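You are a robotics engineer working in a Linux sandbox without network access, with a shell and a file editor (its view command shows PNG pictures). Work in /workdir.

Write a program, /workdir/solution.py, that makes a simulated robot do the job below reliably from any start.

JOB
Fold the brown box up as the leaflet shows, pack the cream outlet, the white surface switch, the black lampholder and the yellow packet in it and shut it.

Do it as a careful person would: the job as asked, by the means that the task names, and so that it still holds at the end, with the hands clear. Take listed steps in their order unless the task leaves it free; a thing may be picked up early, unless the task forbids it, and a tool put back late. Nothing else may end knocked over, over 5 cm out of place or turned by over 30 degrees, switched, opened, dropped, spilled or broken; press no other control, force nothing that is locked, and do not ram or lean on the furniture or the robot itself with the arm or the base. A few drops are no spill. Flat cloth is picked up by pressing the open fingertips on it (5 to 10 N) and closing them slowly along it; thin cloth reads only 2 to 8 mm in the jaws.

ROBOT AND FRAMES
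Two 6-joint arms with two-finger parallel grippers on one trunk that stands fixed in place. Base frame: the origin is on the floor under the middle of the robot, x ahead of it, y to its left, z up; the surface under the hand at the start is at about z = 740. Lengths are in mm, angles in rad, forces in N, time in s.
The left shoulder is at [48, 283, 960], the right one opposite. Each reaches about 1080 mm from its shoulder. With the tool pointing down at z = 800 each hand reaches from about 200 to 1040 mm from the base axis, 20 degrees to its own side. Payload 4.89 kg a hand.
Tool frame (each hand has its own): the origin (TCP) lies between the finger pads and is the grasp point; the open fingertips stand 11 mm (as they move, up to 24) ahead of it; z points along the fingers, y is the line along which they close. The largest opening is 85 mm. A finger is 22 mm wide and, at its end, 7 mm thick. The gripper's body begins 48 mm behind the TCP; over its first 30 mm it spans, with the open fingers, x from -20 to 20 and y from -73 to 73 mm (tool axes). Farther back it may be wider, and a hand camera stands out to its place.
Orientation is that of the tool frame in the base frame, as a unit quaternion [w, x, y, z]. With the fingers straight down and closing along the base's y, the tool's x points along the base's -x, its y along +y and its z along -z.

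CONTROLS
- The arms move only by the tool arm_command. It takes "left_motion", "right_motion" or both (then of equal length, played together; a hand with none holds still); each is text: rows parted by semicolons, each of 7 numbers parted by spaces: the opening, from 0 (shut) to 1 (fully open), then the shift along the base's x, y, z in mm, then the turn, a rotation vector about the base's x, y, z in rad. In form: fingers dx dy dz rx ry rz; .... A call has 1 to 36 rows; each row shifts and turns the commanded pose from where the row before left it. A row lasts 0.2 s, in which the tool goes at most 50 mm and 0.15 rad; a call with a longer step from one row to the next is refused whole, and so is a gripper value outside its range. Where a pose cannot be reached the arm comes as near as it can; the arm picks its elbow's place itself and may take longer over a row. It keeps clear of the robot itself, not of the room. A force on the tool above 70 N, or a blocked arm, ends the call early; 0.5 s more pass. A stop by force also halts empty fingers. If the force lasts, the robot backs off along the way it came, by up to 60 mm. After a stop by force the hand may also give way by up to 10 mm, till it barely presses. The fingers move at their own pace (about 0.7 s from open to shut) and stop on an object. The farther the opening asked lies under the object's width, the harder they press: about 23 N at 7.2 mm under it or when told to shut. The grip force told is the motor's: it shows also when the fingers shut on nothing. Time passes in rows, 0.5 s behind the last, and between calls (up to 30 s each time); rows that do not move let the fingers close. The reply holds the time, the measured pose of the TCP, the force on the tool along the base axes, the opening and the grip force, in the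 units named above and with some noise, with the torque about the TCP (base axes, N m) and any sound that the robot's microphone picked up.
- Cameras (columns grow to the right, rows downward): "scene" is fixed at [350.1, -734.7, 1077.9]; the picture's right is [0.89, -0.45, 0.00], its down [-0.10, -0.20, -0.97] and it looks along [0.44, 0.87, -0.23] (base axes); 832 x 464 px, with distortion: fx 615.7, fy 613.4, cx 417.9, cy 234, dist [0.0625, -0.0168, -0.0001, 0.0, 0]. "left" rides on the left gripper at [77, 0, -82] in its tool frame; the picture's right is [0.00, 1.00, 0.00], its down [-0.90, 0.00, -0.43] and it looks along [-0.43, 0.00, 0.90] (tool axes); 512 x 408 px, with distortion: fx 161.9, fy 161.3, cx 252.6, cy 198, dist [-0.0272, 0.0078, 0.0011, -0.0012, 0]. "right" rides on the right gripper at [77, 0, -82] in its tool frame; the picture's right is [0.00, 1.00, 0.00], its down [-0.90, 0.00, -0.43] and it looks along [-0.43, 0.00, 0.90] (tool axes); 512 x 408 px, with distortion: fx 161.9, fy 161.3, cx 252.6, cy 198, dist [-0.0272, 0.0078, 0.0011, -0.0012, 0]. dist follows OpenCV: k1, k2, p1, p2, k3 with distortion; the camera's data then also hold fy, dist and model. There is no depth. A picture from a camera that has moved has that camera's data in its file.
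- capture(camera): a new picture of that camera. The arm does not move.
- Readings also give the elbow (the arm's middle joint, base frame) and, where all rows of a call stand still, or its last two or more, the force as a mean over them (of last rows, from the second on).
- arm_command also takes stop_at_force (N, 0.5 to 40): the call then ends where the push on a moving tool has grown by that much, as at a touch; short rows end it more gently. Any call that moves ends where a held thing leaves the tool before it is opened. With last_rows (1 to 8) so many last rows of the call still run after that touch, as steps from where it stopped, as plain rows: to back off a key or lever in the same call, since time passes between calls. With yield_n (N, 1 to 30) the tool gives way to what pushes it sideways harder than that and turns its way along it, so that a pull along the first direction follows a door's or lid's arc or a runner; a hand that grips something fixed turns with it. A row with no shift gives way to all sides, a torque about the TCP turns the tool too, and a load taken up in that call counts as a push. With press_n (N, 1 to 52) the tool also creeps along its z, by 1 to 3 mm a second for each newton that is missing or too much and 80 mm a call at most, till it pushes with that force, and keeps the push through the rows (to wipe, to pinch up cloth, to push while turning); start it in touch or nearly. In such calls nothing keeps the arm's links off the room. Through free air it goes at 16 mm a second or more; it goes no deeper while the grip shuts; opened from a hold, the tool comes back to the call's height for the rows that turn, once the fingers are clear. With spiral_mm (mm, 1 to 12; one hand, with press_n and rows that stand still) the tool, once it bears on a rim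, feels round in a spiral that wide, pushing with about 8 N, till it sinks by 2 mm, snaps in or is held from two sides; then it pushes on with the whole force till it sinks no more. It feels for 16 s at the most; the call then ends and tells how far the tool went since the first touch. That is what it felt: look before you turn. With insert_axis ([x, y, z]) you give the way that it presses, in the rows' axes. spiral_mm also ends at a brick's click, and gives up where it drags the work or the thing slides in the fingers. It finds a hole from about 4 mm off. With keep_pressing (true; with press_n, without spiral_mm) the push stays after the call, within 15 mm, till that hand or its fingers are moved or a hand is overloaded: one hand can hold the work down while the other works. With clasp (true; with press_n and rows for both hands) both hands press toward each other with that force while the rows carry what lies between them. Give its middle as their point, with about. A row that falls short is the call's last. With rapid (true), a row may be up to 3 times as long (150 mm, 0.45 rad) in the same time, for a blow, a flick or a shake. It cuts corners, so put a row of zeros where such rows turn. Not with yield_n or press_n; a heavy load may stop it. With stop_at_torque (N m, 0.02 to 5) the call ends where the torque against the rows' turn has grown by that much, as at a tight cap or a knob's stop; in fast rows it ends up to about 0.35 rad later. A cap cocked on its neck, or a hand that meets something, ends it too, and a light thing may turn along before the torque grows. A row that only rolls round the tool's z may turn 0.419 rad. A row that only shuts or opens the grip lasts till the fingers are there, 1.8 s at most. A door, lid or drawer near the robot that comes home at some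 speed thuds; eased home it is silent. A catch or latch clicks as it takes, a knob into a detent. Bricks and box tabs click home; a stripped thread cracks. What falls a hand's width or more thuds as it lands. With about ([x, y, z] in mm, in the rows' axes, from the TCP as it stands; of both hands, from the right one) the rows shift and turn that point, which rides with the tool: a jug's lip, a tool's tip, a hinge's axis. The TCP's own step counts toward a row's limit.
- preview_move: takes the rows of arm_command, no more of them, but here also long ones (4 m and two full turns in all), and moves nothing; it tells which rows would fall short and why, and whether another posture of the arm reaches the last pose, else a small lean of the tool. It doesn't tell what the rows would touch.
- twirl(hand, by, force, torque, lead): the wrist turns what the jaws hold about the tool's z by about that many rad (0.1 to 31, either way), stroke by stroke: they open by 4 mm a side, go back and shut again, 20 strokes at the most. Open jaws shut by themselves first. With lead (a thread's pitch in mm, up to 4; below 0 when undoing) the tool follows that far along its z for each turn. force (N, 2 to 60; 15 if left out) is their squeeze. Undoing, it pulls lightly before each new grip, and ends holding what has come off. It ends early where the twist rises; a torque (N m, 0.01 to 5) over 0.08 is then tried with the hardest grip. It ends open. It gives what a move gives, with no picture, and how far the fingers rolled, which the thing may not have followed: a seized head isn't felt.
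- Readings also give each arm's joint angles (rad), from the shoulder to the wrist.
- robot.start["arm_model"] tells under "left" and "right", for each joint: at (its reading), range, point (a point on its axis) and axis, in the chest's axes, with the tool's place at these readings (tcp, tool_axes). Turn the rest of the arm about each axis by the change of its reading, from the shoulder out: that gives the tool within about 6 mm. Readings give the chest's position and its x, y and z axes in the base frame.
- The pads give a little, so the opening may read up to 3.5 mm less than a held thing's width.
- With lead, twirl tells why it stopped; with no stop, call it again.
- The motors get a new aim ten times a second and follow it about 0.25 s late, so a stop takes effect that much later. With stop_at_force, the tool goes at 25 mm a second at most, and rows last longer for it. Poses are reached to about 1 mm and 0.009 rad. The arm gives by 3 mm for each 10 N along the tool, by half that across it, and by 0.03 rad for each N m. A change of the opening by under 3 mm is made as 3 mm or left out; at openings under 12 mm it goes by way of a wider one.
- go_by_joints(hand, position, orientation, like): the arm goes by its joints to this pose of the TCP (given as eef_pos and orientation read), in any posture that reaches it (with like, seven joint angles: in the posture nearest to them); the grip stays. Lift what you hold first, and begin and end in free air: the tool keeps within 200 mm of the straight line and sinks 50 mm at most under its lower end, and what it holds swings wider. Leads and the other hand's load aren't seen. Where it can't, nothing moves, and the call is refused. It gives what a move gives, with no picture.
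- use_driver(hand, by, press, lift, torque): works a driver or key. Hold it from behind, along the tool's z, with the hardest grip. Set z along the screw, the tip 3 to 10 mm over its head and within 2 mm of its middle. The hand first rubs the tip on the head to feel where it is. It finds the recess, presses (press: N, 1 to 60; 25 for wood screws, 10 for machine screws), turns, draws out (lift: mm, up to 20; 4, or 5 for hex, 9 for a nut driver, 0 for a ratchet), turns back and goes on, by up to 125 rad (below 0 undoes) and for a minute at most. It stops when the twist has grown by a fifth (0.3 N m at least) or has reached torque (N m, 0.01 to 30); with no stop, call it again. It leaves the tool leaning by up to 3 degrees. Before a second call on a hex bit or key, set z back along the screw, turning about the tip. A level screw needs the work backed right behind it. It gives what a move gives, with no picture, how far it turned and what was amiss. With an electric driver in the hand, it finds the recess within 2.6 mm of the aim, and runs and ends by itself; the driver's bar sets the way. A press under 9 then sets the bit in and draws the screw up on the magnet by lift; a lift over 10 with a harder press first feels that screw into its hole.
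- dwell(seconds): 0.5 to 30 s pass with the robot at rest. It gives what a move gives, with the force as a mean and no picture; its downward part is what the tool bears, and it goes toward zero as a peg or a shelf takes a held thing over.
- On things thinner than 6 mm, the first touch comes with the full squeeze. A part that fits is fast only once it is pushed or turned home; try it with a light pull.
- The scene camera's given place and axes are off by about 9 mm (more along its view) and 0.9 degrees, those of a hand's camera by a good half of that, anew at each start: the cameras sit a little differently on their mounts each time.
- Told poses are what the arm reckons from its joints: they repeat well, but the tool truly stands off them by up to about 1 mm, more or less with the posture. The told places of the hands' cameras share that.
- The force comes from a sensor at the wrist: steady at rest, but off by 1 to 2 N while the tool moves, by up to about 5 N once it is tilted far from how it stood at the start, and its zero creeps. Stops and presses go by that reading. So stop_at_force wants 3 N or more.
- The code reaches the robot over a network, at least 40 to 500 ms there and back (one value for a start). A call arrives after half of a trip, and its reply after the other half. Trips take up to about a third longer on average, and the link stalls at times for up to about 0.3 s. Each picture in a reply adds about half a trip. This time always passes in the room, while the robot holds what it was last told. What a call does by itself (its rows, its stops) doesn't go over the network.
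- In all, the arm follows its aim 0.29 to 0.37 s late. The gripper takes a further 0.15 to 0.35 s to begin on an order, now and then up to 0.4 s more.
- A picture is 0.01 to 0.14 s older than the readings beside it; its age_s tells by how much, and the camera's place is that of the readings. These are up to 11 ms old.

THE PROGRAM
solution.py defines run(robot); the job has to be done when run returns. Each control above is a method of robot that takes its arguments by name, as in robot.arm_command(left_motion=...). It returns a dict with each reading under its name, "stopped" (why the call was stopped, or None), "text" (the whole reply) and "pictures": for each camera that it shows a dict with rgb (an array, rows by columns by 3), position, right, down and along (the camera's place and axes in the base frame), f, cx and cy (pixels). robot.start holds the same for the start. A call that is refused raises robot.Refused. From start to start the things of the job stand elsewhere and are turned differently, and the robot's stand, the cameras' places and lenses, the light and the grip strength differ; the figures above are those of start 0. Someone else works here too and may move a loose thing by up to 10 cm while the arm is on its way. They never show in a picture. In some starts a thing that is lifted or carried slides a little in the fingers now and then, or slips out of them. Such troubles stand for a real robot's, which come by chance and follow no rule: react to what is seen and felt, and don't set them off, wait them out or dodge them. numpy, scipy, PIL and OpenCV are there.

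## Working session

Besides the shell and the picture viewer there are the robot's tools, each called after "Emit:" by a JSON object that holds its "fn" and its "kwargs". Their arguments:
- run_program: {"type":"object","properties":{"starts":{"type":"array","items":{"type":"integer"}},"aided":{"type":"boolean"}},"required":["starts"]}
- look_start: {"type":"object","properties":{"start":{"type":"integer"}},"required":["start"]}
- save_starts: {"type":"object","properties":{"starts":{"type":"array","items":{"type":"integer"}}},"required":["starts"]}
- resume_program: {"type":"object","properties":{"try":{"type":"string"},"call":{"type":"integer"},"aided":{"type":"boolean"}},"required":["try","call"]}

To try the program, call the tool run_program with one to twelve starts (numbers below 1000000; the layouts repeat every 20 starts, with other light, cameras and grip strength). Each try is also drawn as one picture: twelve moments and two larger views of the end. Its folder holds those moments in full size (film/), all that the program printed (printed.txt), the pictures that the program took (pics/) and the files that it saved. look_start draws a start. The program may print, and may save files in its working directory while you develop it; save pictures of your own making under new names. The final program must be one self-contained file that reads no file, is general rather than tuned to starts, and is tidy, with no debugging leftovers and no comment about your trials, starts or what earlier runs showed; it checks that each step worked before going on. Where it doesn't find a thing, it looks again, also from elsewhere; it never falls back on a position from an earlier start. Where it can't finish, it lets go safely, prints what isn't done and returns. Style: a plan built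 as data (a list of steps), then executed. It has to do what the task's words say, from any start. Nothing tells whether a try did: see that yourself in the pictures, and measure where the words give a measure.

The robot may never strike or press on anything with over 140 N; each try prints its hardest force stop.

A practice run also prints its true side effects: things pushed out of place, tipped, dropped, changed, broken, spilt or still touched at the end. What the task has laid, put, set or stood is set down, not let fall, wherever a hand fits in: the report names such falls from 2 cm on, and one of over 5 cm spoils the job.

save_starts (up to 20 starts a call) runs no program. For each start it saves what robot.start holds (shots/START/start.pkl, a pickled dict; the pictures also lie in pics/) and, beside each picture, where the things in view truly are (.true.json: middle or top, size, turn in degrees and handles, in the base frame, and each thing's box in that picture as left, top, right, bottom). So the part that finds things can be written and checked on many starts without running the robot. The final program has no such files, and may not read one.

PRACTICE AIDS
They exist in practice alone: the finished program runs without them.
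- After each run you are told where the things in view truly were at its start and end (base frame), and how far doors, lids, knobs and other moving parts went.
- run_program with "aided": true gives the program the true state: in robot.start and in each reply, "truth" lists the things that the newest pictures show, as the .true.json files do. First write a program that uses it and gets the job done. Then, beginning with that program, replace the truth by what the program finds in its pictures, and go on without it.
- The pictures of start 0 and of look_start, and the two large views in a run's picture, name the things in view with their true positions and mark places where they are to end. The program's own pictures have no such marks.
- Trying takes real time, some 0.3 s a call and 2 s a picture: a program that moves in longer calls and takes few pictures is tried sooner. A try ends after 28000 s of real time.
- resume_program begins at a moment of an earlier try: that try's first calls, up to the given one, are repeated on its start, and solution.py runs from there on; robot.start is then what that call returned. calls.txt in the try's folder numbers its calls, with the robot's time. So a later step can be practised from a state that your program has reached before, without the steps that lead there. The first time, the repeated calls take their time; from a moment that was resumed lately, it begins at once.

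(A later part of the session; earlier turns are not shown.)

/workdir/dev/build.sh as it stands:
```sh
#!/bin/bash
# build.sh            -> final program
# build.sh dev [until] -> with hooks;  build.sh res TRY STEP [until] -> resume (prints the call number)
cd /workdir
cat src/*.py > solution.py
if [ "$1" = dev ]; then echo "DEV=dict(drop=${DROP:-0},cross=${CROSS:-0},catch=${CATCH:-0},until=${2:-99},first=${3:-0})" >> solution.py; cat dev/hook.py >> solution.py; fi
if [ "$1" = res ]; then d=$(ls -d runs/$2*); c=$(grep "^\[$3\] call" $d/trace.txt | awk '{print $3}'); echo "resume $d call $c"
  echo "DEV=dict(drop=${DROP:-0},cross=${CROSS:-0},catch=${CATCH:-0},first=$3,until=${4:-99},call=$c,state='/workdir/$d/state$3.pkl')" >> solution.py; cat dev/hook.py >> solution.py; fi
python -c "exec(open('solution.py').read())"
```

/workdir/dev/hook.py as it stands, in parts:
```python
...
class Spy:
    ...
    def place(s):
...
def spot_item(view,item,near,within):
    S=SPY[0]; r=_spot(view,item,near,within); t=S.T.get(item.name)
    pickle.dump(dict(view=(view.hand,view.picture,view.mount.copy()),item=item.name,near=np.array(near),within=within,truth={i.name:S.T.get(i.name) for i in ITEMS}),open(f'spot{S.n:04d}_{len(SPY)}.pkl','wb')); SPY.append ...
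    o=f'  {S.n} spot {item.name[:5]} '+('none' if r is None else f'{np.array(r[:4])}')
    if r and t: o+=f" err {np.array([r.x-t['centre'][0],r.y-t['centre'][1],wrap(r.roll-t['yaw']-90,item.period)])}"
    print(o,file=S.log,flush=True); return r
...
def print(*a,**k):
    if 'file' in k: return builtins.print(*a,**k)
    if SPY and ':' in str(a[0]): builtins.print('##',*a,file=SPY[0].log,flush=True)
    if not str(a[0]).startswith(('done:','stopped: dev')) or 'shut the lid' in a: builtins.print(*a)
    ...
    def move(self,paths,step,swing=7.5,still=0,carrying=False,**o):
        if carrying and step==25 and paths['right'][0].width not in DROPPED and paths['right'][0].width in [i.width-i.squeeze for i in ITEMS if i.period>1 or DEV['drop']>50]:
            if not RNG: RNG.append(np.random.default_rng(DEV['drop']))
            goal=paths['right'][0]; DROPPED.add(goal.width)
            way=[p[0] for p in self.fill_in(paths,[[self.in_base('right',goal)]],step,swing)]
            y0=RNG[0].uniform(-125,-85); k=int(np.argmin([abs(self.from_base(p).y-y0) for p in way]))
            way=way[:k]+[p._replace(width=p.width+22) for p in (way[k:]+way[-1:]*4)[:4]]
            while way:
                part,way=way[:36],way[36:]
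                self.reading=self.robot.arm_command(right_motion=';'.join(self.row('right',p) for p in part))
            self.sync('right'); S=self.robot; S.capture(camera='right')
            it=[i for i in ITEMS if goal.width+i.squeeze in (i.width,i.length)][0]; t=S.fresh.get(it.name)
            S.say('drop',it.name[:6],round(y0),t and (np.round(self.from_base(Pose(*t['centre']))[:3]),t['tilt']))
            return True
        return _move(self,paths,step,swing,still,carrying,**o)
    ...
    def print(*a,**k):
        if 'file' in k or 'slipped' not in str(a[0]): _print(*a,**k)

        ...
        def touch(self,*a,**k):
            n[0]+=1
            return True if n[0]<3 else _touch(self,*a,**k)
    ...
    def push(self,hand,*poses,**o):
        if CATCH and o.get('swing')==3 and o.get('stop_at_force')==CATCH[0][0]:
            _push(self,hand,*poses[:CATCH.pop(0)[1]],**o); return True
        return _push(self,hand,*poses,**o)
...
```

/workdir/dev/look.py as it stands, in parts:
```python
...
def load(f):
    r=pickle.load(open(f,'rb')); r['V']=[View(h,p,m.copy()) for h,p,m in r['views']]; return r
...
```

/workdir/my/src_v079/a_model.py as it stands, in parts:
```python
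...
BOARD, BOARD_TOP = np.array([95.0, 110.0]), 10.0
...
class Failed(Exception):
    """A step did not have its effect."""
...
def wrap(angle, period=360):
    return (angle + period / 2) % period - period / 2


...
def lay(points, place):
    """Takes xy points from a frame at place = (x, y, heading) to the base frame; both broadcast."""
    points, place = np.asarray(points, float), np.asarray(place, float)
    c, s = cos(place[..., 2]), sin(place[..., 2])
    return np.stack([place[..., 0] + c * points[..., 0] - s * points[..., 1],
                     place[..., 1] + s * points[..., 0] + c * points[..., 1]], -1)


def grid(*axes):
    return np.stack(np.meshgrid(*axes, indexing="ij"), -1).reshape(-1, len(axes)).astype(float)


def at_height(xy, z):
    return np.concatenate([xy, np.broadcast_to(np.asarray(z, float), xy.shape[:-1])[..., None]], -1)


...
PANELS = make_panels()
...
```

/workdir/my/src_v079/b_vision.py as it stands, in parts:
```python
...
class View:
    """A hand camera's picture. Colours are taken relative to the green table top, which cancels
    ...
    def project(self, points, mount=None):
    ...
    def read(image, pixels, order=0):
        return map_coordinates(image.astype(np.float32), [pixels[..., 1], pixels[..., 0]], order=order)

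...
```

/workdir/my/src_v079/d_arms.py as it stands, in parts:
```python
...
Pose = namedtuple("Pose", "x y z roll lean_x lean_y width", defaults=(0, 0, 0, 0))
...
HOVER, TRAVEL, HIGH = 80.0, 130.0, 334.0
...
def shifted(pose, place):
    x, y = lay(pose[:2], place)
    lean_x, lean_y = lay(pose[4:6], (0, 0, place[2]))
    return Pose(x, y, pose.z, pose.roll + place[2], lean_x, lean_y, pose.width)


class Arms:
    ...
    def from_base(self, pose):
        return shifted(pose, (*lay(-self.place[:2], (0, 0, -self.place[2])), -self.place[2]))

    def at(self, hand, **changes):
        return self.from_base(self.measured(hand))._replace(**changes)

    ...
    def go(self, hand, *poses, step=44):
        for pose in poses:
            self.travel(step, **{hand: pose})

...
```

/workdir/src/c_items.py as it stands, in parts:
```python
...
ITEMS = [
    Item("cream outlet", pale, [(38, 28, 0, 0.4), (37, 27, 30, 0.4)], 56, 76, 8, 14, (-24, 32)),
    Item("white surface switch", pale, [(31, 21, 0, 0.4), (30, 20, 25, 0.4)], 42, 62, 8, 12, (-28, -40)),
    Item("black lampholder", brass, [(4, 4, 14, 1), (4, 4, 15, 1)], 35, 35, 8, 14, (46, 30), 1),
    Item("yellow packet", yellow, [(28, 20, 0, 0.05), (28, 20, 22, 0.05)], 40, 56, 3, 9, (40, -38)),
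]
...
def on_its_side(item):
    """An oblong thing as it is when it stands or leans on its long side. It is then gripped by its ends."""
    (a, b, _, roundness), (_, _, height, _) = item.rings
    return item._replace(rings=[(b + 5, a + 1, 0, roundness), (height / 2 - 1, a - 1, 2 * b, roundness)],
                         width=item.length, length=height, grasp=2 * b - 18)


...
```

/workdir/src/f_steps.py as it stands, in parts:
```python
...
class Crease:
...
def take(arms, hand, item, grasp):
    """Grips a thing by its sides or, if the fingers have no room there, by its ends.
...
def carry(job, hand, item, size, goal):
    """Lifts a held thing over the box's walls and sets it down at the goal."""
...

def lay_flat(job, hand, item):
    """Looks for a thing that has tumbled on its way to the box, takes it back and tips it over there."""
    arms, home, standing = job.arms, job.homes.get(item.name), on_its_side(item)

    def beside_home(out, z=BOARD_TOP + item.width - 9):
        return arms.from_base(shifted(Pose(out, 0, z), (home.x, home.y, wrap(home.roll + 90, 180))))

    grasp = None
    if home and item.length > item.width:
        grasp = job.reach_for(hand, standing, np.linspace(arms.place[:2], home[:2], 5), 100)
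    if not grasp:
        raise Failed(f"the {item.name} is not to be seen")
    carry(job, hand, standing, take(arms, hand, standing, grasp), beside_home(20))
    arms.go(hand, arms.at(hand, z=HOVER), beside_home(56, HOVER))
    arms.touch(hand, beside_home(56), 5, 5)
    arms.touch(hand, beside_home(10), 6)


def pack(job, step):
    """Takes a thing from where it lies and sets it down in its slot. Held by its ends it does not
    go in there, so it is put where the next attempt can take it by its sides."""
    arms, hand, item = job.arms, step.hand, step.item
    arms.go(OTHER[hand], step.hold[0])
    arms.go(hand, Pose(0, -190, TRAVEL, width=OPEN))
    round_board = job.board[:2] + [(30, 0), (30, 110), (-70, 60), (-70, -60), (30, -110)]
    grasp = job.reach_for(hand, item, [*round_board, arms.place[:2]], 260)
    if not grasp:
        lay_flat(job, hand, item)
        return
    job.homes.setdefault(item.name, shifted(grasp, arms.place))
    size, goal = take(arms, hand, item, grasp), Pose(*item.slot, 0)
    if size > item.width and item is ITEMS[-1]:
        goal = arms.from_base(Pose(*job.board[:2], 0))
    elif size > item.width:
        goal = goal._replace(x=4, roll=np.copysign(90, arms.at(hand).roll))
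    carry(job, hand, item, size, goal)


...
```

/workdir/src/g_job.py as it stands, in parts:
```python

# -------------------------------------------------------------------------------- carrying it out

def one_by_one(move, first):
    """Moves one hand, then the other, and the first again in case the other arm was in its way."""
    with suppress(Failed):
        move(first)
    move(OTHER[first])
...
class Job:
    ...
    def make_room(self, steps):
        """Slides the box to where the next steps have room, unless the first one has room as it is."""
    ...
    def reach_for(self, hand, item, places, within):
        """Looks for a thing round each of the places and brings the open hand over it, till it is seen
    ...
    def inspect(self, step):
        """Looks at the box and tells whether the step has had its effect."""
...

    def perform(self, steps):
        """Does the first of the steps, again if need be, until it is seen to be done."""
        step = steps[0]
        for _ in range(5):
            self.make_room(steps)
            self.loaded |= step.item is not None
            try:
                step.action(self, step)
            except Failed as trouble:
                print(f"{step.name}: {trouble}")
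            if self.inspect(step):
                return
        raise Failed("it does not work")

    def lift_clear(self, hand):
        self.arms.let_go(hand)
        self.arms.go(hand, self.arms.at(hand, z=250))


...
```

Emit:
{"fn": "resume_program", "kwargs": {"try": "079_start423", "call": 539, "aided": true}}

```text
start 423: the program crashed; ended at 1364 s after 158 calls; force stops 0; side effects: none; picture: runs/081_start423/film.png
truly, at the start (base frame, mm): brown box middle [683.0, 256.0, 741.0], turned -106.0 degrees; cream outlet middle [698.0, -27.0, 765.0], turned -21.0 degrees; brown box inside top [684.0, 255.0, 743.0], turned -106.0 degrees; white surface switch middle [784.0, -59.0, 763.0], turned -21.0 degrees; black lampholder middle [660.0, -125.0, 766.0], turned -21.0 degrees; yellow packet middle [746.0, -157.0, 761.0], turned -21.0 degrees; brown box left front ear middle [612.0, 397.0, 741.0], turned to -0.0 degrees (shut 90.0, open 0.0); brown box front wall middle [581.0, 285.0, 741.0], turned to -0.0 degrees (shut 90.0, open 0.0); brown box wall top middle [554.0, 293.0, 741.0], turned to -0.0 degrees (shut 90.0, open 0.0); brown box inner wall middle [528.0, 301.0, 741.0], turned to -0.0 degrees (shut 90.0, open 0.0); brown box left side middle [715.0, 367.0, 741.0], turned to 0.0 degrees (shut 90.0, open 0.0); brown box right front ear middle [547.0, 174.0, 741.0], turned to -0.0 degrees (shut 90.0, open 0.0); brown box right side middle [650.0, 144.0, 741.0], turned to 0.0 degrees (shut 90.0, open 0.0); brown box left back ear middle [817.0, 337.0, 741.0], turned to 0.0 degrees (shut 90.0, open 0.0); brown box back wall middle [785.0, 226.0, 741.0], turned to -0.0 degrees (shut 90.0, open 0.0); brown box right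 back ear middle [751.0, 114.0, 741.0], turned to 0.0 degrees (shut 90.0, open 0.0)
truly, at the end (base frame, mm): brown box middle [584.0, 160.0, 741.0], turned -82.0 degrees; cream outlet middle [726.0, -33.0, 777.0], turned 135.0 degrees; brown box inside top [586.0, 160.0, 743.0], turned -82.0 degrees; black lampholder middle [660.0, -125.0, 766.0], turned -21.0 degrees; yellow packet middle [746.0, -157.0, 761.0], turned -21.0 degrees; brown box wall top middle [507.0, 149.0, 791.0], turned to 88.7 degrees (shut 90.0, open 0.0); brown box inner wall middle [511.0, 149.0, 767.0], turned to 90.4 degrees (shut 90.0, open 0.0); brown box left front ear middle [498.0, 211.0, 766.0], turned to 89.6 degrees (shut 90.0, open 0.0); brown box left side middle [571.0, 251.0, 766.0], turned to 89.1 degrees (shut 90.0, open 0.0); brown box front wall middle [503.0, 148.0, 766.0], turned to 89.4 degrees (shut 90.0, open 0.0); brown box left back ear middle [654.0, 235.0, 766.0], turned to 87.8 degrees (shut 90.0, open 0.0); brown box right side middle [598.0, 69.0, 766.0], turned to 89.1 degrees (shut 90.0, open 0.0); brown box back wall middle [684.0, 174.0, 758.0], turned to 40.4 degrees (shut 90.0, open 0.0); brown box right back ear middle [672.0, 108.0, 766.0], turned to 88.2 degrees (shut 90.0, open 0.0); brown box left lid wing middle [728.0, 269.0, 846.0], turned to 89.9 degrees (shut 90.0, open 0.0); brown box lid middle [752.0, 184.0, 831.0], turned to 8.3 degrees (shut 90.0, open 0.0)
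truly, parts that move: brown box left front ear turns from 90 (shut) to 0 (open) degrees: -0 at the start, -0 to 89.6 on the way, 89.6 at the end; brown box front wall turns from 90 (shut) to 0 (open) degrees: -0 at the start, -0 to 89.4 on the way, 89.4 at the end; brown box wall top turns from 90 (shut) to 0 (open) degrees: -0 at the start, -0 to 88.7 on the way, 88.7 at the end; brown box inner wall turns from 90 (shut) to 0 (open) degrees: -0 at the start, -0 to 90.4 on the way, 90.4 at the end; brown box left side turns from 90 (shut) to 0 (open) degrees: 0 at the start, 0 to 89.1 on the way, 89.1 at the end; brown box right front ear turns from 90 (shut) to 0 (open) degrees: -0 at the start, -0 to 89.6 on the way, 89.6 at the end; brown box right side turns from 90 (shut) to 0 (open) degrees: 0 at the start, 0 to 89.1 on the way, 89.1 at the end; brown box left back ear turns from 90 (shut) to 0 (open) degrees: 0 at the start, 0 to 87.8 on the way, 87.8 at the end
drop cream  -105 (array([  50., -124.,  774.]), 76)
pack the cream outlet: the cream outlet is not to be seen
pack the cream outlet: the cream outlet is not to be seen
pack the cream outlet: the cream outlet is not to be seen
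GAVE UP pack the cream outlet
Traceback (most recent call last):
  File "solution.py", line 1478, in run
    PLAN=Part(FULL); SPY.append(Spy(robot)); _run(SPY[0])
                                             ~~~~^^^^^^^^
  File "solution.py", line 1377, in run
    job.perform(steps)
    ~~~~~~~~~~~^^^^^^^
  File "solution.py", line 1500, in perform2
    try: _perform2(self,steps)
         ~~~~~~~~~^^^^^^^^^^^^
  File "solution.py", line 1452, in perform
    pickle.dump({k:(v.__dict__ if k=='room' else v) for k,v in self.__dict__.items() if k not in('robot','arms')}|{'aim':{h:tuple(p) for h,p in self.arms.aim.items()}},open(f'state{i}.pkl','wb'))
    ~~~~~~~~~~~^^^^^^^^^^^^^^^^^^^^^^^^^^^^^^^^^^^^^^^^^^^^^^^^^^^^^^^^^^^^^^^^^^^^^^^^^^^^^^^^^^^^^^^^^^^^^^^^^^^^^^^^^^^^^^^^^^^^^^^^^^^^^^^^^^^^^^^^^^^^^^^^^^^^^^^^^^^^^^^^^^^^^^^^^^^^^^^^^^^^
_pickle.PicklingError: Can't pickle <class '<run_path>.Pose'>: import of module '<run_path>' failed
```

```bash
cd /workdir && sed -i "s/if k not in('robot','arms')}/if k not in('robot','arms','homes')}/" dev/hook.py; grep -v "150\.[0-9] r\|149\.[0-9] r" runs/081_start423/trace.txt | sed -n 12,75p | cut -c1-110; ls runs/081_start423/spot06* | tr '\n' ' ' | sed 's/runs.081_start423.//g'
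```

```text
554 1216s  r(6,-32,84.0 r17 l-0,0 w71) f[0,0,1]  
drop cream  -105 (array([  50., -124.,  774.]), 76)
556 1218s  r(-25,31,79.7 r0 l0,-0 w85) f[1,0,1]  
  558 at [582.7 160.1   8.2] moved [-1.   1.1 -0.2] err [-1.5  0.1  0.1]  c0.001 1s
  559 spot cream none
560 1221s  r(0,-189,130.1 r0 l-0,-0 w85) f[1,1,1] Lf90 
  563 spot cream none
  565 spot cream none
  567 spot cream none
  569 spot cream none
  571 spot cream none
  573 spot cream none
  574 spot cream [559.4 160.3  40.7   2.3] err [-91.6 116.3 -57.7]
576 1238s  r(-24,4,80.0 r-6 l0,0 w85) f[0,0,1]  
  577 spot cream none
  580 spot cream [642.2  49.5  48.  -67.4] err [-8.8  5.5 52.6]
582 1245s  r(42,-116,80.3 r-76 l0,0 w85) f[1,0,1]  
  583 spot cream [649.   44.3  38.8 -68.3] err [-2.   0.3 51.7]
584 1247s  r(48,-124,79.4 r-76 l0,0 w85) f[0,0,1] Rf90 
585 1249s stop_at_force r(48,-123,38.5 r-76 l0,0 w85) f[1,1,1]  
586 1251s  r(48,-123,38.2 r-76 l0,0 w78) f[0,1,0]  
587 1253s  r(47,-123,107.6 r-76 l0,0 w78) f[1,1,0]  
588 1256s  r(103,-210,107.8 r-29 l0,-0 w78) f[1,0,0]  
  590 at [582.3 159.8   8.1] moved [-1.4  0.8 -0.2] err [-1.7 -0.4  0.1]  c0.000 1s
591 1257s  r(102,-210,107.8 r-29 l0,-0 w78) f[0,1,0]  
592 1261s stop_at_force r(102,-210,51.5 r-29 l0,-0 w78) f[1,1,1]  
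593 1262s stop_at_force r(103,-210,45.5 r-29 l0,-0 w78) f[0,1,2]  STOP
594 1264s  r(103,-210,45.1 r-29 l0,-0 w84) f[1,0,1]  
595 1266s  r(103,-210,80.2 r-29 l0,-0 w84) f[1,0,2]  
596 1268s  r(133,-228,80.2 r-29 l-0,-0 w0) f[1,1,1]  
597 1270s stop_at_force r(133,-228,61.4 r-29 l-0,-0 w0) f[1,1,1]  STOP
598 1271s stop_at_force r(130,-226,63.6 r-29 l-0,-0 w0) f[2,1,4]  STOP
599 1272s  r(130,-226,77.4 r-29 l-0,-0 w0) f[0,0,0]  
600 1275s  r(-24,33,80.1 r0 l0,0 w85) f[1,0,0]  
  602 at [582.9 159.8   8.1] moved [-0.9  0.8 -0.2] err [-1.3 -0.2  0.1]  c0.000 1s
  603 spot cream none
604 1278s  r(0,-190,130.1 r0 l-0,-0 w85) f[0,1,0]  
  607 spot cream none
  609 spot cream none
  611 spot cream none
  613 spot cream none
  615 spot cream none
  617 spot cream none
  618 spot cream [559.2 160.8  40.7   0.6] err [-166.8  193.8  -44.4]
620 1294s  r(-24,5,80.3 r-8 l-0,-0 w85) f[1,1,1]  
  621 spot cream none
  624 spot cream none
  626 spot cream none
  628 spot cream none
  630 spot cream none
## pack the cream outlet: the cream outlet is not to be seen
631 1304s  r(-24,32,79.0 r-0 l0,0 w85) f[1,0,0]  
  633 at [582.8 159.9   8.1] moved [-0.9  0.9 -0.2] err [-1.4 -0.1  0.1]  c0.001 1s
  634 spot cream none
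635 1307s  r(0,-191,130.7 r0 l-0,-0 w85) f[1,0,2]  
  638 spot cream none
  640 spot cream none
  642 spot cream none
  644 spot cream none
  646 spot cream none
  648 spot cream none
  649 spot cream [559.2 159.7  40.7   2.2] err [-166.8  192.7  -42.8]
651 1323s  r(-24,4,80.3 r-6 l-0,0 w85) f[1,0,1]  
  652 spot cream none
spot0603_14.pkl spot0607_15.pkl spot0609_16.pkl spot0611_17.pkl spot0613_18.pkl spot0615_19.pkl spot0617_20.pkl spot0618_21.pkl spot0621_22.pkl spot0624_23.pkl spot0626_24.pkl spot0628_25.pkl spot0630_26.pkl spot0634_27.pkl spot0638_28.pkl spot0640_29.pkl spot0642_30.pkl spot0644_31.pkl spot0646_32.pkl spot0648_33.pkl spot0649_34.pkl spot0652_35.pkl spot0655_36.pkl spot0657_37.pkl spot0659_38.pkl spot0661_39.pkl spot0665_40.pkl spot0669_41.pkl spot0671_42.pkl spot0673_43.pkl spot0675_44.pkl spot0677_45.pkl spot0679_46.pkl spot0680_47.pkl spot0683_48.pkl spot0686_49.pkl spot0688_50.pkl spot0690_51.pkl spot0692_52.pkl spot0696_53.pkl 
```

```bash
cd /workdir && cat > dev/sv3.py <<'E'
import sys,pickle,glob
exec(''.join(open(f).read() for f in sorted(glob.glob('/workdir/src/*.py'))))
np.set_printoptions(precision=1,suppress=True)
_fit=fit_item; tiles=[]
def fit_item(view,item,outline,floor):
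    r=_fit(view,item,outline,floor); print('   floor %.0f mis %.1f'%(floor,r[0]),r[1][:2]-T['centre'][:2],end='')
    cv2.polylines(im,[np.int32(outline)],True,(255,0,0)); return r
for f in sys.argv[1:]:
    d=pickle.load(open(f,'rb')); v=View(*d['view']); item=[i for i in ITEMS if i.name==d['item']][0]; T=d['truth'][item.name]
    im=v.picture['rgb'].copy(); print('\n',f[-12:],end=''); r=spot_item(v,on_its_side(item),d['near'],d['within'])
    tiles.append(im)
tiles+=[tiles[0]*0]*(-len(tiles)%3)
cv2.imwrite('my/s.png',np.vstack([np.hstack(tiles[i:i+3]) for i in range(0,len(tiles),3)])[...,::-1])
E
python dev/sv3.py runs/081_start423/spot06{18_21,28_25,30_26}.pkl
```

```text
 t0618_21.pkl   floor 3 mis 0.9 [-166.8  193.8]
 t0628_25.pkl   floor 10 mis 3.6 [  8.9 -12.5]   floor 10 mis 3.2 [  8.2 -11.9]   floor 10 mis 2.9 [  7.5 -12. ]
 t0630_26.pkl   floor 10 mis 7.4 [ 15.1 -14.6]   floor 10 mis 6.6 [ 15.8 -16.1]   floor 10 mis 6.3 [ 15.1 -16.1]
```

View /workdir/my/s.png

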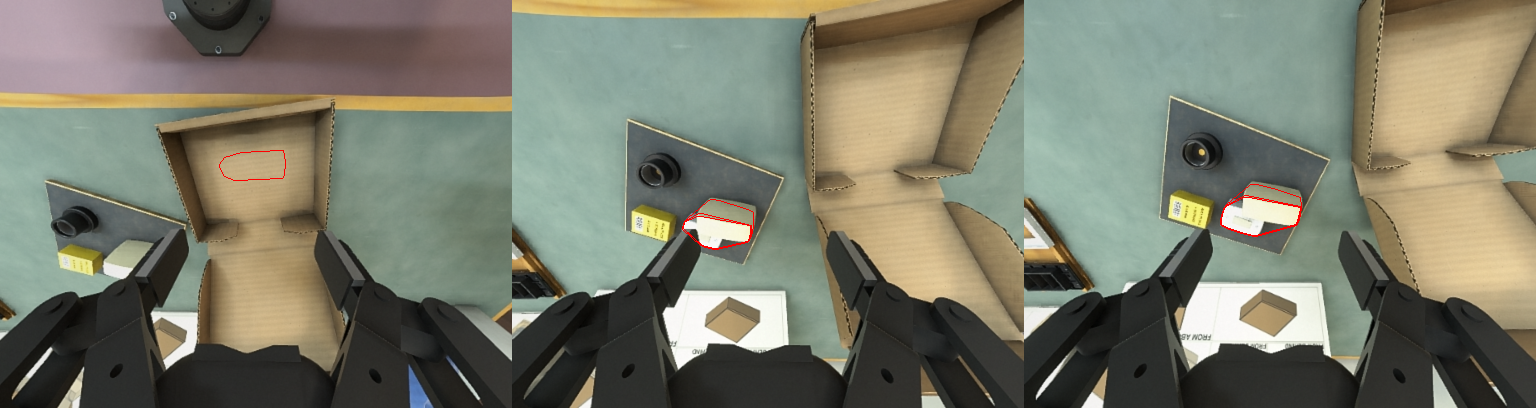

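```bash
cd /workdir && cat > dev/blue.py <<'E'
import sys,pickle,glob
exec(''.join(open(f).read() for f in sorted(glob.glob('/workdir/src/*.py'))))
o=[]
for r in sorted(glob.glob('runs/06[5-79]*')+glob.glob('runs/07[89]*')):
    fs=sorted(glob.glob(r+'/spot*.pkl'))
    if len(fs)<2: continue
    d=pickle.load(open(fs[0],'rb')); v=View(*d['view']); s=r[-3:]
    for it in ITEMS[:2]:
        t=d['truth'][it.name]; pts=at_height(lay(grid(np.arange(-22,23,4),np.arange(-14,15,4)),(*t['centre'][:2],t['yaw']+90)),750+it.rings[1][2])
        b=v.read(v.blue,v.project(pts)); s+=' %d..%d'%tuple(np.percentile(b,[5,95])*100)
    o.append(s)
print(' | '.join(o))
E
python dev/blue.py
```

```text
202 -15..-10 0..8 | 203 -10..-5 -7..6 | 204 -11..-4 0..7 | 205 -8..3 -3..12 | 207 -5..6 4..6 | 208 -12..-8 -6..4 | 209 -10..-4 -1..4 | 212 -4..4 0..6 | 207 -5..6 3..6 | 210 -13..-7 -4..2 | 213 -14..-8 -3..9 | 214 -7..3 -6..8 | 215 -13..-9 -2..8 | 217 -9..-2 -5..7 | 218 -7..4 5..11 | 219 2..6 6..6 | 303 -6..3 -6..4 | 304 -14..-8 0..4 | 307 -9..-2 -1..0 | 309 -4..8 8..9 | 312 -6..1 -1..11 | 314 -6..0 -3..4 | 315 -13..-3 0..2 | 319 0..4 2..5 | 322 -15..-12 -3..6 | 325 -4..4 0..10 | 330 -14..-9 -5..6 | 333 -13..-5 -1..7 | 336 -10..-5 -3..9 | 337 -11..-3 -6..4 | 338 -14..-11 -4..2 | 402 -15..-10 -1..9 | 405 -7..0 -2..8 | 410 -15..-11 -5..5 | 413 -12..-5 -1..6 | 416 -2..5 4..5 | 417 -5..0 -3..9 | 418 -14..-10 -4..10 | 328 -6..0 0..8 | 420 -14..-11 -4..3 | 423 -8..0 -7..5 | 430 -12..-7 -4..4 | 431 -8..0 -6..7 | 435 -15..-12 -4..2 | 436 -9..-4 -3..5 | 439 -1..6 0..6
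```

```bash
cd /workdir && sed -i 's/beside_home(20))/beside_home(15))/; s/beside_home(56, HOVER)/beside_home(66, HOVER)/; s/beside_home(56), 5, 5/beside_home(66), 5, 5/; s/beside_home(10), 6/beside_home(0), 6/' src/f_steps.py && DROP=1 dev/build.sh res 079_start423 12 16
```

```text
resume runs/079_start423 call 539
```

Emit:
{"fn": "resume_program", "kwargs": {"try": "079_start423", "call": 539, "aided": true}}

```text
start 423: the program ran to its end; ended at 1759 s after 398 calls; force stops 0; side effects: none; picture: runs/082_start423/film.png
truly, at the start (base frame, mm): brown box middle [683.0, 256.0, 741.0], turned -106.0 degrees; cream outlet middle [698.0, -27.0, 765.0], turned -21.0 degrees; brown box inside top [684.0, 255.0, 743.0], turned -106.0 degrees; white surface switch middle [784.0, -59.0, 763.0], turned -21.0 degrees; black lampholder middle [660.0, -125.0, 766.0], turned -21.0 degrees; yellow packet middle [746.0, -157.0, 761.0], turned -21.0 degrees; brown box left front ear middle [612.0, 397.0, 741.0], turned to -0.0 degrees (shut 90.0, open 0.0); brown box front wall middle [581.0, 285.0, 741.0], turned to -0.0 degrees (shut 90.0, open 0.0); brown box wall top middle [554.0, 293.0, 741.0], turned to -0.0 degrees (shut 90.0, open 0.0); brown box inner wall middle [528.0, 301.0, 741.0], turned to -0.0 degrees (shut 90.0, open 0.0); brown box left side middle [715.0, 367.0, 741.0], turned to 0.0 degrees (shut 90.0, open 0.0); brown box right front ear middle [547.0, 174.0, 741.0], turned to -0.0 degrees (shut 90.0, open 0.0); brown box right side middle [650.0, 144.0, 741.0], turned to 0.0 degrees (shut 90.0, open 0.0); brown box left back ear middle [817.0, 337.0, 741.0], turned to 0.0 degrees (shut 90.0, open 0.0); brown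 box back wall middle [785.0, 226.0, 741.0], turned to -0.0 degrees (shut 90.0, open 0.0); brown box right back ear middle [751.0, 114.0, 741.0], turned to 0.0 degrees (shut 90.0, open 0.0)
truly, at the end (base frame, mm): brown box middle [584.0, 160.0, 741.0], turned -82.0 degrees; cream outlet middle [556.0, 187.0, 758.0], turned -81.0 degrees; brown box inside top [586.0, 161.0, 743.0], turned -82.0 degrees; white surface switch middle [563.0, 117.0, 756.0], turned -81.0 degrees; black lampholder middle [623.0, 196.0, 759.0], turned -8.0 degrees; yellow packet middle [630.0, 127.0, 754.0], turned -81.0 degrees; brown box lid flap middle [794.0, 190.0, 906.0], turned to 65.5 degrees (shut 90.0, open 0.0); brown box right lid wing middle [753.0, 97.0, 846.0], turned to 90.6 degrees (shut 90.0, open 0.0); brown box lid middle [752.0, 184.0, 831.0], turned to 8.4 degrees (shut 90.0, open 0.0); brown box left lid wing middle [728.0, 269.0, 846.0], turned to 89.9 degrees (shut 90.0, open 0.0); brown box right back ear middle [672.0, 108.0, 766.0], turned to 88.2 degrees (shut 90.0, open 0.0); brown box right side middle [597.0, 69.0, 766.0], turned to 89.2 degrees (shut 90.0, open 0.0); brown box wall top middle [507.0, 149.0, 791.0], turned to 88.7 degrees (shut 90.0, open 0.0); brown box back wall middle [684.0, 175.0, 757.0], turned to 40.3 degrees (shut 90.0, open 0.0); brown box left back ear middle [654.0, 235.0, 766.0], turned to 87.8 degrees (shut 90.0, open 0.0); brown box inner wall middle [510.0, 150.0, 767.0], turned to 90.4 degrees (shut 90.0, open 0.0)
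truly, parts that move: brown box left front ear turns from 90 (shut) to 0 (open) degrees: -0 at the start, -0 to 89.6 on the way, 89.6 at the end; brown box front wall turns from 90 (shut) to 0 (open) degrees: -0 at the start, -0 to 89.4 on the way, 89.4 at the end; brown box wall top turns from 90 (shut) to 0 (open) degrees: -0 at the start, -0 to 88.7 on the way, 88.7 at the end; brown box inner wall turns from 90 (shut) to 0 (open) degrees: -0 at the start, -0 to 90.4 on the way, 90.4 at the end; brown box left side turns from 90 (shut) to 0 (open) degrees: 0 at the start, 0 to 89.1 on the way, 89.1 at the end; brown box right front ear turns from 90 (shut) to 0 (open) degrees: -0 at the start, -0 to 89.6 on the way, 89.6 at the end; brown box right side turns from 90 (shut) to 0 (open) degrees: 0 at the start, 0 to 89.2 on the way, 89.2 at the end; brown box left back ear turns from 90 (shut) to 0 (open) degrees: 0 at the start, 0 to 87.8 on the way, 87.8 at the end
drop cream  -105 (array([  47., -121.,  773.]), 77)
drop white  -87 (array([  16., -133.,  760.]), 92)
drop yellow -119 (array([  53., -122.,  758.]), 12)
```

```bash
cd /workdir && sed -i 's/y0=RNG\[0\].uniform(-125,-85)/y0=RNG[0].uniform(-100,-55)/' dev/hook.py && DROP=51 dev/build.sh res 079_start423 12 17
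```

```text
resume runs/079_start423 call 539
```

Emit:
{"fn": "resume_program", "kwargs": {"try": "079_start423", "call": 539, "aided": true}}

```text
start 423: the program ran to its end; ended at 1857 s after 479 calls; force stops 0; side effects: set holder was dropped, not set down; black lampholder was let fall 6 cm into its place; yellow packet was let fall 4 cm into its place; picture: runs/083_start423/film.png
truly, at the start (base frame, mm): brown box middle [683.0, 256.0, 741.0], turned -106.0 degrees; cream outlet middle [698.0, -27.0, 765.0], turned -21.0 degrees; brown box inside top [684.0, 255.0, 743.0], turned -106.0 degrees; white surface switch middle [784.0, -59.0, 763.0], turned -21.0 degrees; black lampholder middle [660.0, -125.0, 766.0], turned -21.0 degrees; yellow packet middle [746.0, -157.0, 761.0], turned -21.0 degrees; brown box left front ear middle [612.0, 397.0, 741.0], turned to -0.0 degrees (shut 90.0, open 0.0); brown box front wall middle [581.0, 285.0, 741.0], turned to -0.0 degrees (shut 90.0, open 0.0); brown box wall top middle [554.0, 293.0, 741.0], turned to -0.0 degrees (shut 90.0, open 0.0); brown box inner wall middle [528.0, 301.0, 741.0], turned to -0.0 degrees (shut 90.0, open 0.0); brown box left side middle [715.0, 367.0, 741.0], turned to 0.0 degrees (shut 90.0, open 0.0); brown box right front ear middle [547.0, 174.0, 741.0], turned to -0.0 degrees (shut 90.0, open 0.0); brown box right side middle [650.0, 144.0, 741.0], turned to 0.0 degrees (shut 90.0, open 0.0); brown box left back ear middle [817.0, 337.0, 741.0], turned to 0.0 degrees (shut 90.0, open 0.0); brown box back wall middle [785.0, 226.0, 741.0], turned to -0.0 degrees (shut 90.0, open 0.0); brown box right back ear middle [751.0, 114.0, 741.0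], turned to 0.0 degrees (shut 90.0, open 0.0)
truly, at the end (base frame, mm): brown box middle [583.0, 158.0, 741.0], turned -81.0 degrees; cream outlet middle [553.0, 188.0, 758.0], turned -83.0 degrees; yellow packet middle [668.0, 61.0, 760.0], turned 15.0 degrees; brown box left lid wing middle [573.0, 245.0, 776.0], turned to 89.9 degrees (shut 90.0, open 0.0); brown box right lid wing middle [599.0, 73.0, 776.0], turned to 90.6 degrees (shut 90.0, open 0.0); brown box left side middle [569.0, 249.0, 766.0], turned to 89.1 degrees (shut 90.0, open 0.0); brown box right side middle [597.0, 68.0, 766.0], turned to 89.4 degrees (shut 90.0, open 0.0); brown box left front ear middle [496.0, 209.0, 766.0], turned to 89.6 degrees (shut 90.0, open 0.0); brown box lid middle [590.0, 160.0, 795.0], turned to 89.6 degrees (shut 90.0, open 0.0); brown box wall top middle [505.0, 147.0, 791.0], turned to 88.7 degrees (shut 90.0, open 0.0); brown box lid flap middle [513.0, 148.0, 779.0], turned to 89.3 degrees (shut 90.0, open 0.0); brown box front wall middle [502.0, 146.0, 766.0], turned to 89.4 degrees (shut 90.0, open 0.0); brown box back wall middle [665.0, 171.0, 766.0], turned to 87.2 degrees (shut 90.0, open 0.0); small black board middle [722.0, -89.0, 745.0], turned -21.0 degrees
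truly, parts that move: brown box left front ear turns from 90 (shut) to 0 (open) degrees: -0 at the start, -0 to 89.7 on the way, 89.6 at the end; brown box front wall turns from 90 (shut) to 0 (open) degrees: -0 at the start, -0 to 89.6 on the way, 89.4 at the end; brown box wall top turns from 90 (shut) to 0 (open) degrees: -0 at the start, -0 to 88.7 on the way, 88.7 at the end; brown box inner wall turns from 90 (shut) to 0 (open) degrees: -0 at the start, -0 to 90.5 on the way, 90.5 at the end; brown box left side turns from 90 (shut) to 0 (open) degrees: 0 at the start, 0 to 89.1 on the way, 89.1 at the end; brown box right front ear turns from 90 (shut) to 0 (open) degrees: -0 at the start, -0 to 89.6 on the way, 89.6 at the end; brown box right side turns from 90 (shut) to 0 (open) degrees: 0 at the start, 0 to 89.5 on the way, 89.4 at the end; brown box left back ear turns from 90 (shut) to 0 (open) degrees: 0 at the start, 0 to 90 on the way, 89.4 at the end
drop cream  -58 (array([ -2., -53., 758.]), 0)
drop white  -86 (array([  23., -116.,  760.]), 92)
drop black  -89 (array([ 27., -37., 765.]), 106)
pack the black lampholder: the black lampholder is not to be seen
pack the black lampholder: the black lampholder is not to be seen
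pack the black lampholder: the black lampholder is not to be seen
GAVE UP pack the black lampholder
drop yellow -90 (array([  69., -109.,  760.]), 90)
pack the yellow packet: the fingers have no room round the yellow packet
pack the yellow packet: the fingers have no room round the yellow packet
pack the yellow packet: the fingers have no room round the yellow packet
pack the yellow packet: the fingers have no room round the yellow packet
GAVE UP pack the yellow packet
done: shut the lid
```

```bash
cd /workdir && python - <<'E'
p='src/g_job.py'; s=open(p).read()
a=s.index('    def perform('); b=s.index('    def lift_clear(')
s=s[:a]+'''    def perform(self, steps):
        """Does the first of the steps, again if need be, until it is seen to be done. A thing that
        has only fallen into its slot does not count: it is taken again and set down."""
        step = steps[0]
        for _ in range(ATTEMPTS):
            self.make_room(steps)
            self.loaded |= step.item is not None
            try:
                step.action(self, step)
                counts = True
            except Failed as trouble:
                print(f"{step.name}: {trouble}")
                counts = step.item is None
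            if self.inspect(step) and counts:
                return
        raise Failed(f"{ATTEMPTS} attempts to {step.name} have failed")

'''+s[b:]
s=s.replace('''carrying it out

''','''carrying it out

ATTEMPTS = 6


''',1)
open(p,'w').write(s)
E
grep -n "yello\|stop_at" runs/083_start423/trace.txt | grep -A4 "spot yello \[" | sed -n 1,40p | cut -c1-120 | tail -14; dev/build.sh dev
```

```text
341:886 1642s stop_at_force r(70,-104,49.7 r-92 l-0,0 w72) f[1,1,3]  STOP
344:889 1647s stop_at_force r(70,-104,49.4 r-92 l-0,-0 w62) f[1,1,2]  STOP
347:892 1654s stop_at_force r(71,-104,47.8 r-2 l-0,0 w31) f[1,1,2]  STOP
348:## pack the yellow packet: the fingers have no room round the yellow packet
--
356:  901 spot yello [666.8  61.3  19.    5.7] err [-1.2  0.3 80.7]
359:  904 spot yello none
362:  907 spot yello none
364:  909 spot yello none
366:  911 spot yello none
--
373:  918 spot yello [663.8  63.4  32.  -89.1] err [ -4.2   2.4 -14.1]
376:  921 spot yello [668.2  66.1  32.  -83.2] err [ 0.2  5.1 -8.2]
378:923 1688s stop_at_force r(70,-104,49.6 r-91 l-0,-0 w72) f[1,1,3]  STOP
```

```bash
cd /workdir && python - <<'E'
p='src/f_steps.py'; s=open(p).read()
s=s.replace('''    carry(job, hand, standing, take(arms, hand, standing, grasp), beside_home(15))
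''','''    off_wall = grasp._replace(y=grasp.y + np.copysign(5, grasp.y - PANELS["right side"].hinge[1]))
    carry(job, hand, standing, take(arms, hand, standing, off_wall), beside_home(15))
''',1)
open(p,'w').write(s)
E
DROP=7 dev/build.sh res 079_start423 12 17
```

```text
resume runs/079_start423 call 539
```

Emit:
{"fn": "resume_program", "kwargs": {"try": "079_start423", "call": 539, "aided": true}}

```text
start 423: the program ran to its end; ended at 2030 s after 570 calls; force stops 0; side effects: none; picture: runs/084_start423/film.png
truly, at the start (base frame, mm): brown box middle [683.0, 256.0, 741.0], turned -106.0 degrees; cream outlet middle [698.0, -27.0, 765.0], turned -21.0 degrees; brown box inside top [684.0, 255.0, 743.0], turned -106.0 degrees; white surface switch middle [784.0, -59.0, 763.0], turned -21.0 degrees; black lampholder middle [660.0, -125.0, 766.0], turned -21.0 degrees; yellow packet middle [746.0, -157.0, 761.0], turned -21.0 degrees; brown box left front ear middle [612.0, 397.0, 741.0], turned to -0.0 degrees (shut 90.0, open 0.0); brown box front wall middle [581.0, 285.0, 741.0], turned to -0.0 degrees (shut 90.0, open 0.0); brown box wall top middle [554.0, 293.0, 741.0], turned to -0.0 degrees (shut 90.0, open 0.0); brown box inner wall middle [528.0, 301.0, 741.0], turned to -0.0 degrees (shut 90.0, open 0.0); brown box left side middle [715.0, 367.0, 741.0], turned to 0.0 degrees (shut 90.0, open 0.0); brown box right front ear middle [547.0, 174.0, 741.0], turned to -0.0 degrees (shut 90.0, open 0.0); brown box right side middle [650.0, 144.0, 741.0], turned to 0.0 degrees (shut 90.0, open 0.0); brown box left back ear middle [817.0, 337.0, 741.0], turned to 0.0 degrees (shut 90.0, open 0.0); brown box back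 wall middle [785.0, 226.0, 741.0], turned to -0.0 degrees (shut 90.0, open 0.0); brown box right back ear middle [751.0, 114.0, 741.0], turned to 0.0 degrees (shut 90.0, open 0.0)
truly, at the end (base frame, mm): brown box middle [584.0, 153.0, 741.0], turned -82.0 degrees; white surface switch middle [741.0, -71.0, 763.0], turned 160.0 degrees; brown box left lid wing middle [575.0, 239.0, 772.0], turned to 89.9 degrees (shut 90.0, open 0.0); brown box right lid wing middle [599.0, 67.0, 772.0], turned to 90.6 degrees (shut 90.0, open 0.0); brown box left side middle [572.0, 244.0, 766.0], turned to 89.2 degrees (shut 90.0, open 0.0); brown box right side middle [597.0, 62.0, 766.0], turned to 89.2 degrees (shut 90.0, open 0.0); brown box left front ear middle [498.0, 204.0, 766.0], turned to 89.6 degrees (shut 90.0, open 0.0); brown box wall top middle [507.0, 142.0, 791.0], turned to 88.8 degrees (shut 90.0, open 0.0); brown box lid middle [590.0, 153.0, 791.0], turned to 90.5 degrees (shut 90.0, open 0.0); brown box lid flap middle [514.0, 143.0, 770.0], turned to 89.5 degrees (shut 90.0, open 0.0); brown box front wall middle [503.0, 141.0, 766.0], turned to 89.4 degrees (shut 90.0, open 0.0); brown box back wall middle [665.0, 164.0, 766.0], turned to 89.5 degrees (shut 90.0, open 0.0); small black board middle [722.0, -89.0, 745.0], turned -21.0 degrees
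truly, parts that move: brown box left front ear turns from 90 (shut) to 0 (open) degrees: -0 at the start, -0 to 89.6 on the way, 89.6 at the end; brown box front wall turns from 90 (shut) to 0 (open) degrees: -0 at the start, -0 to 89.6 on the way, 89.4 at the end; brown box wall top turns from 90 (shut) to 0 (open) degrees: -0 at the start, -0 to 88.8 on the way, 88.8 at the end; brown box inner wall turns from 90 (shut) to 0 (open) degrees: -0 at the start, -0 to 90.4 on the way, 90.4 at the end; brown box left side turns from 90 (shut) to 0 (open) degrees: 0 at the start, 0 to 89.2 on the way, 89.2 at the end; brown box right front ear turns from 90 (shut) to 0 (open) degrees: -0 at the start, -0 to 89.6 on the way, 89.6 at the end; brown box right side turns from 90 (shut) to 0 (open) degrees: 0 at the start, 0 to 89.2 on the way, 89.2 at the end; brown box left back ear turns from 90 (shut) to 0 (open) degrees: 0 at the start, 0 to 90 on the way, 89.6 at the end
drop cream  -72 (array([ 25., -54., 770.]), 94)
drop white  -60 (array([-33., -41., 763.]), 93)
GAVE UP pack the white surface switch
drop yellow -65 (array([ 46., -58., 754.]), 0)
done: shut the lid
```

```bash
cd /workdir && awk '/^\[13\]/,/^\[14\]/' runs/084_start423/trace.txt | grep -v "150\.[0-9] r\|149\.[0-9] r\| at \[\|none" | sed -n 8,62p | cut -c1-100
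```

```text
631 1325s  r(140,-260,22.7 r62 l-1,0 w41) f[1,1,0]  
632 1327s  r(139,-260,81.7 r62 l-1,-0 w41) f[0,0,0]  
633 1330s  r(-28,-40,82.2 r0 l-0,-0 w56) f[0,1,0]  
drop white  -60 (array([-33., -41., 763.]), 93)
635 1332s  r(-28,-40,79.5 r0 l-0,0 w85) f[1,1,1]  
639 1334s  r(-0,-190,129.8 r-0 l0,-0 w85) f[1,1,1]  
  646 spot white [555.6 115.2  22.    2.3] err [ -1.4   1.2 -12.7]
648 1344s  r(-34,-39,80.2 r-6 l0,-0 w85) f[0,0,1]  
  657 spot white [556.5 113.   26.4  89.9] err [-0.5 -1.  74.9]
659 1358s  r(-33,-42,80.6 r82 l0,-0 w85) f[1,0,1]  
  660 spot white [555.9 113.5  26.2 -87.6] err [-1.1 -0.5 77.4]
661 1360s  r(-35,-36,80.0 r84 l-0,-0 w78) f[1,0,1] Rf90 
662 1362s stop_at_force r(-35,-36,51.3 r84 l0,-0 w78) f[2,0,3]  STOP
663 1363s  r(-34,-36,79.7 r84 l-0,-0 w78) f[1,0,1]  
664 1365s  r(-35,-36,79.9 r84 l-0,0 w68) f[1,0,0]  
665 1367s stop_at_force r(-34,-35,51.3 r84 l-0,0 w68) f[1,0,4]  STOP
666 1368s  r(-35,-36,78.9 r84 l-0,0 w68) f[1,0,0]  
667 1372s  r(-34,-36,80.4 r-6 l0,0 w34) f[1,1,1]  
668 1375s stop_at_force r(-35,-36,27.0 r-6 l0,0 w34) f[1,-1,1]  
669 1377s  r(-35,-36,26.8 r-6 l0,0 w26) f[1,0,1]  
670 1379s  r(-34,-36,94.1 r-6 l0,0 w26) f[0,0,0]  
671 1382s  r(152,-269,94.0 r-28 l0,-0 w26) f[1,1,1]  
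674 1384s  r(152,-269,93.7 r-28 l0,-0 w26) f[1,0,0]  
675 1387s stop_at_force r(152,-269,37.6 r-28 l0,-0 w26) f[0,0,1]  
676 1388s stop_at_force r(152,-269,33.5 r-28 l0,-0 w26) f[0,0,2]  STOP
677 1390s  r(152,-269,33.6 r-28 l0,-0 w33) f[1,0,1]  
678 1392s  r(152,-269,80.4 r-28 l0,-0 w33) f[1,0,0]  
679 1394s  r(198,-292,79.4 r-28 l0,-0 w0) f[0,0,1]  
680 1396s stop_at_force r(198,-292,42.9 r-28 l0,-0 w0) f[1,1,1]  
681 1404s stop_at_force r(140,-260,43.0 r-28 l0,-0 w0) f[0,0,1]  
682 1405s  r(140,-260,79.3 r-28 l0,-0 w0) f[1,0,0]  
683 1408s  r(-28,-39,81.0 r-0 l-0,-0 w85) f[1,0,1]  
687 1410s  r(1,-191,129.0 r-0 l0,-0 w85) f[1,0,2]  
  690 spot white [724.  -61.4  22.  -16.9] err [ 1.   0.6 -8.9]
692 1416s  r(107,-239,80.0 r-25 l-0,-0 w85) f[1,0,1]  
  700 spot white [730.3 -58.3  22.  -19.1] err [  7.3   3.7 -11.1]
702 1426s  r(113,-236,79.4 r-27 l0,0 w85) f[1,1,0]  
  706 spot white [724.3 -54.3  22.  -21.9] err [  1.3   7.7 -13.9]
708 1433s  r(108,-232,80.1 r-30 l0,-0 w85) f[1,1,1]  
  719 spot white [720.9 -60.9  34.   67.8] err [-2.1  1.1 75.8]
721 1446s  r(104,-237,79.7 r59 l0,-0 w85) f[1,1,1]  
  722 spot white [721.6 -62.6  34.   69.4] err [-1.4 -0.6 77.4]
723 1447s  r(105,-245,80.4 r61 l0,0 w78) f[1,0,2]  
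724 1450s stop_at_force r(105,-244,34.6 r61 l0,0 w78) f[1,1,2]  
725 1452s  r(105,-245,34.4 r61 l0,0 w61) f[1,1,2]  
726 1454s  r(105,-244,93.8 r61 l0,0 w61) f[0,1,0]  
727 1457s  r(152,-268,93.6 r-28 l-0,0 w61) f[1,1,1]  
730 1459s  r(152,-268,93.6 r-28 l-0,0 w61) f[1,1,1]  
731 1462s stop_at_force r(152,-268,37.2 r-28 l-0,0 w61) f[1,1,2]  
732 1463s stop_at_force r(152,-269,36.5 r-28 l-0,0 w61) f[1,1,2]  STOP
733 1465s  r(152,-269,36.5 r-28 l-0,0 w70) f[1,0,2]  
734 1466s  r(152,-269,80.2 r-28 l-0,0 w70) f[1,0,1]  
735 1468s  r(197,-292,79.6 r-28 l-0,0 w0) f[1,1,1]  
736 1470s stop_at_force r(197,-292,43.0 r-28 l-0,0 w0) f[0,1,1]  
737 1475s stop_at_force r(165,-273,44.9 r-28 l-0,0 w0) f[1,-1,4]  STOP
```

```bash
cd /workdir && python - <<'E'
p='src/f_steps.py'; s=open(p).read()
a=s.index('def lay_flat('); b=s.index('def pack(job, step):')
s=s[:a]+'''def lay_flat(job, hand, item):
    """Looks for a thing that has tumbled on its way to the box, takes it back and tips it over there."""
    arms, home, standing = job.arms, job.homes.get(item.name), on_its_side(item)

    def beside_home(out, z=HOVER):
        return arms.from_base(shifted(Pose(out, 0, z), (home.x, home.y, wrap(home.roll + 90, 180))))

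    grasp = None
    if home and item.length > item.width:
        grasp = job.reach_for(hand, standing, np.linspace(arms.place[:2], home[:2], 5), 100)
    if not grasp:
        raise Failed(f"the {item.name} is not to be seen")
    off_wall = np.copysign(5, grasp.y - PANELS["right side"].hinge[1])
    size = take(arms, hand, standing, grasp._replace(y=grasp.y + off_wall))
    goal = beside_home(15) if size == standing.width else beside_home(15)._replace(roll=arms.from_base(home).roll)
    carry(job, hand, standing, size, goal)
    top = BOARD_TOP + item.width
    arms.go(hand, arms.at(hand, z=HOVER), beside_home(66))
    if not arms.touch(hand, beside_home(66, top - 10), 5, 5):
        arms.push(hand, beside_home(40, top - 10), beside_home(5, top + 6), step=2, stop_at_force=12)


'''+s[b:]
open(p,'w').write(s)
E
DROP=7 dev/build.sh res 079_start423 12 17
```

```text
resume runs/079_start423 call 539
```

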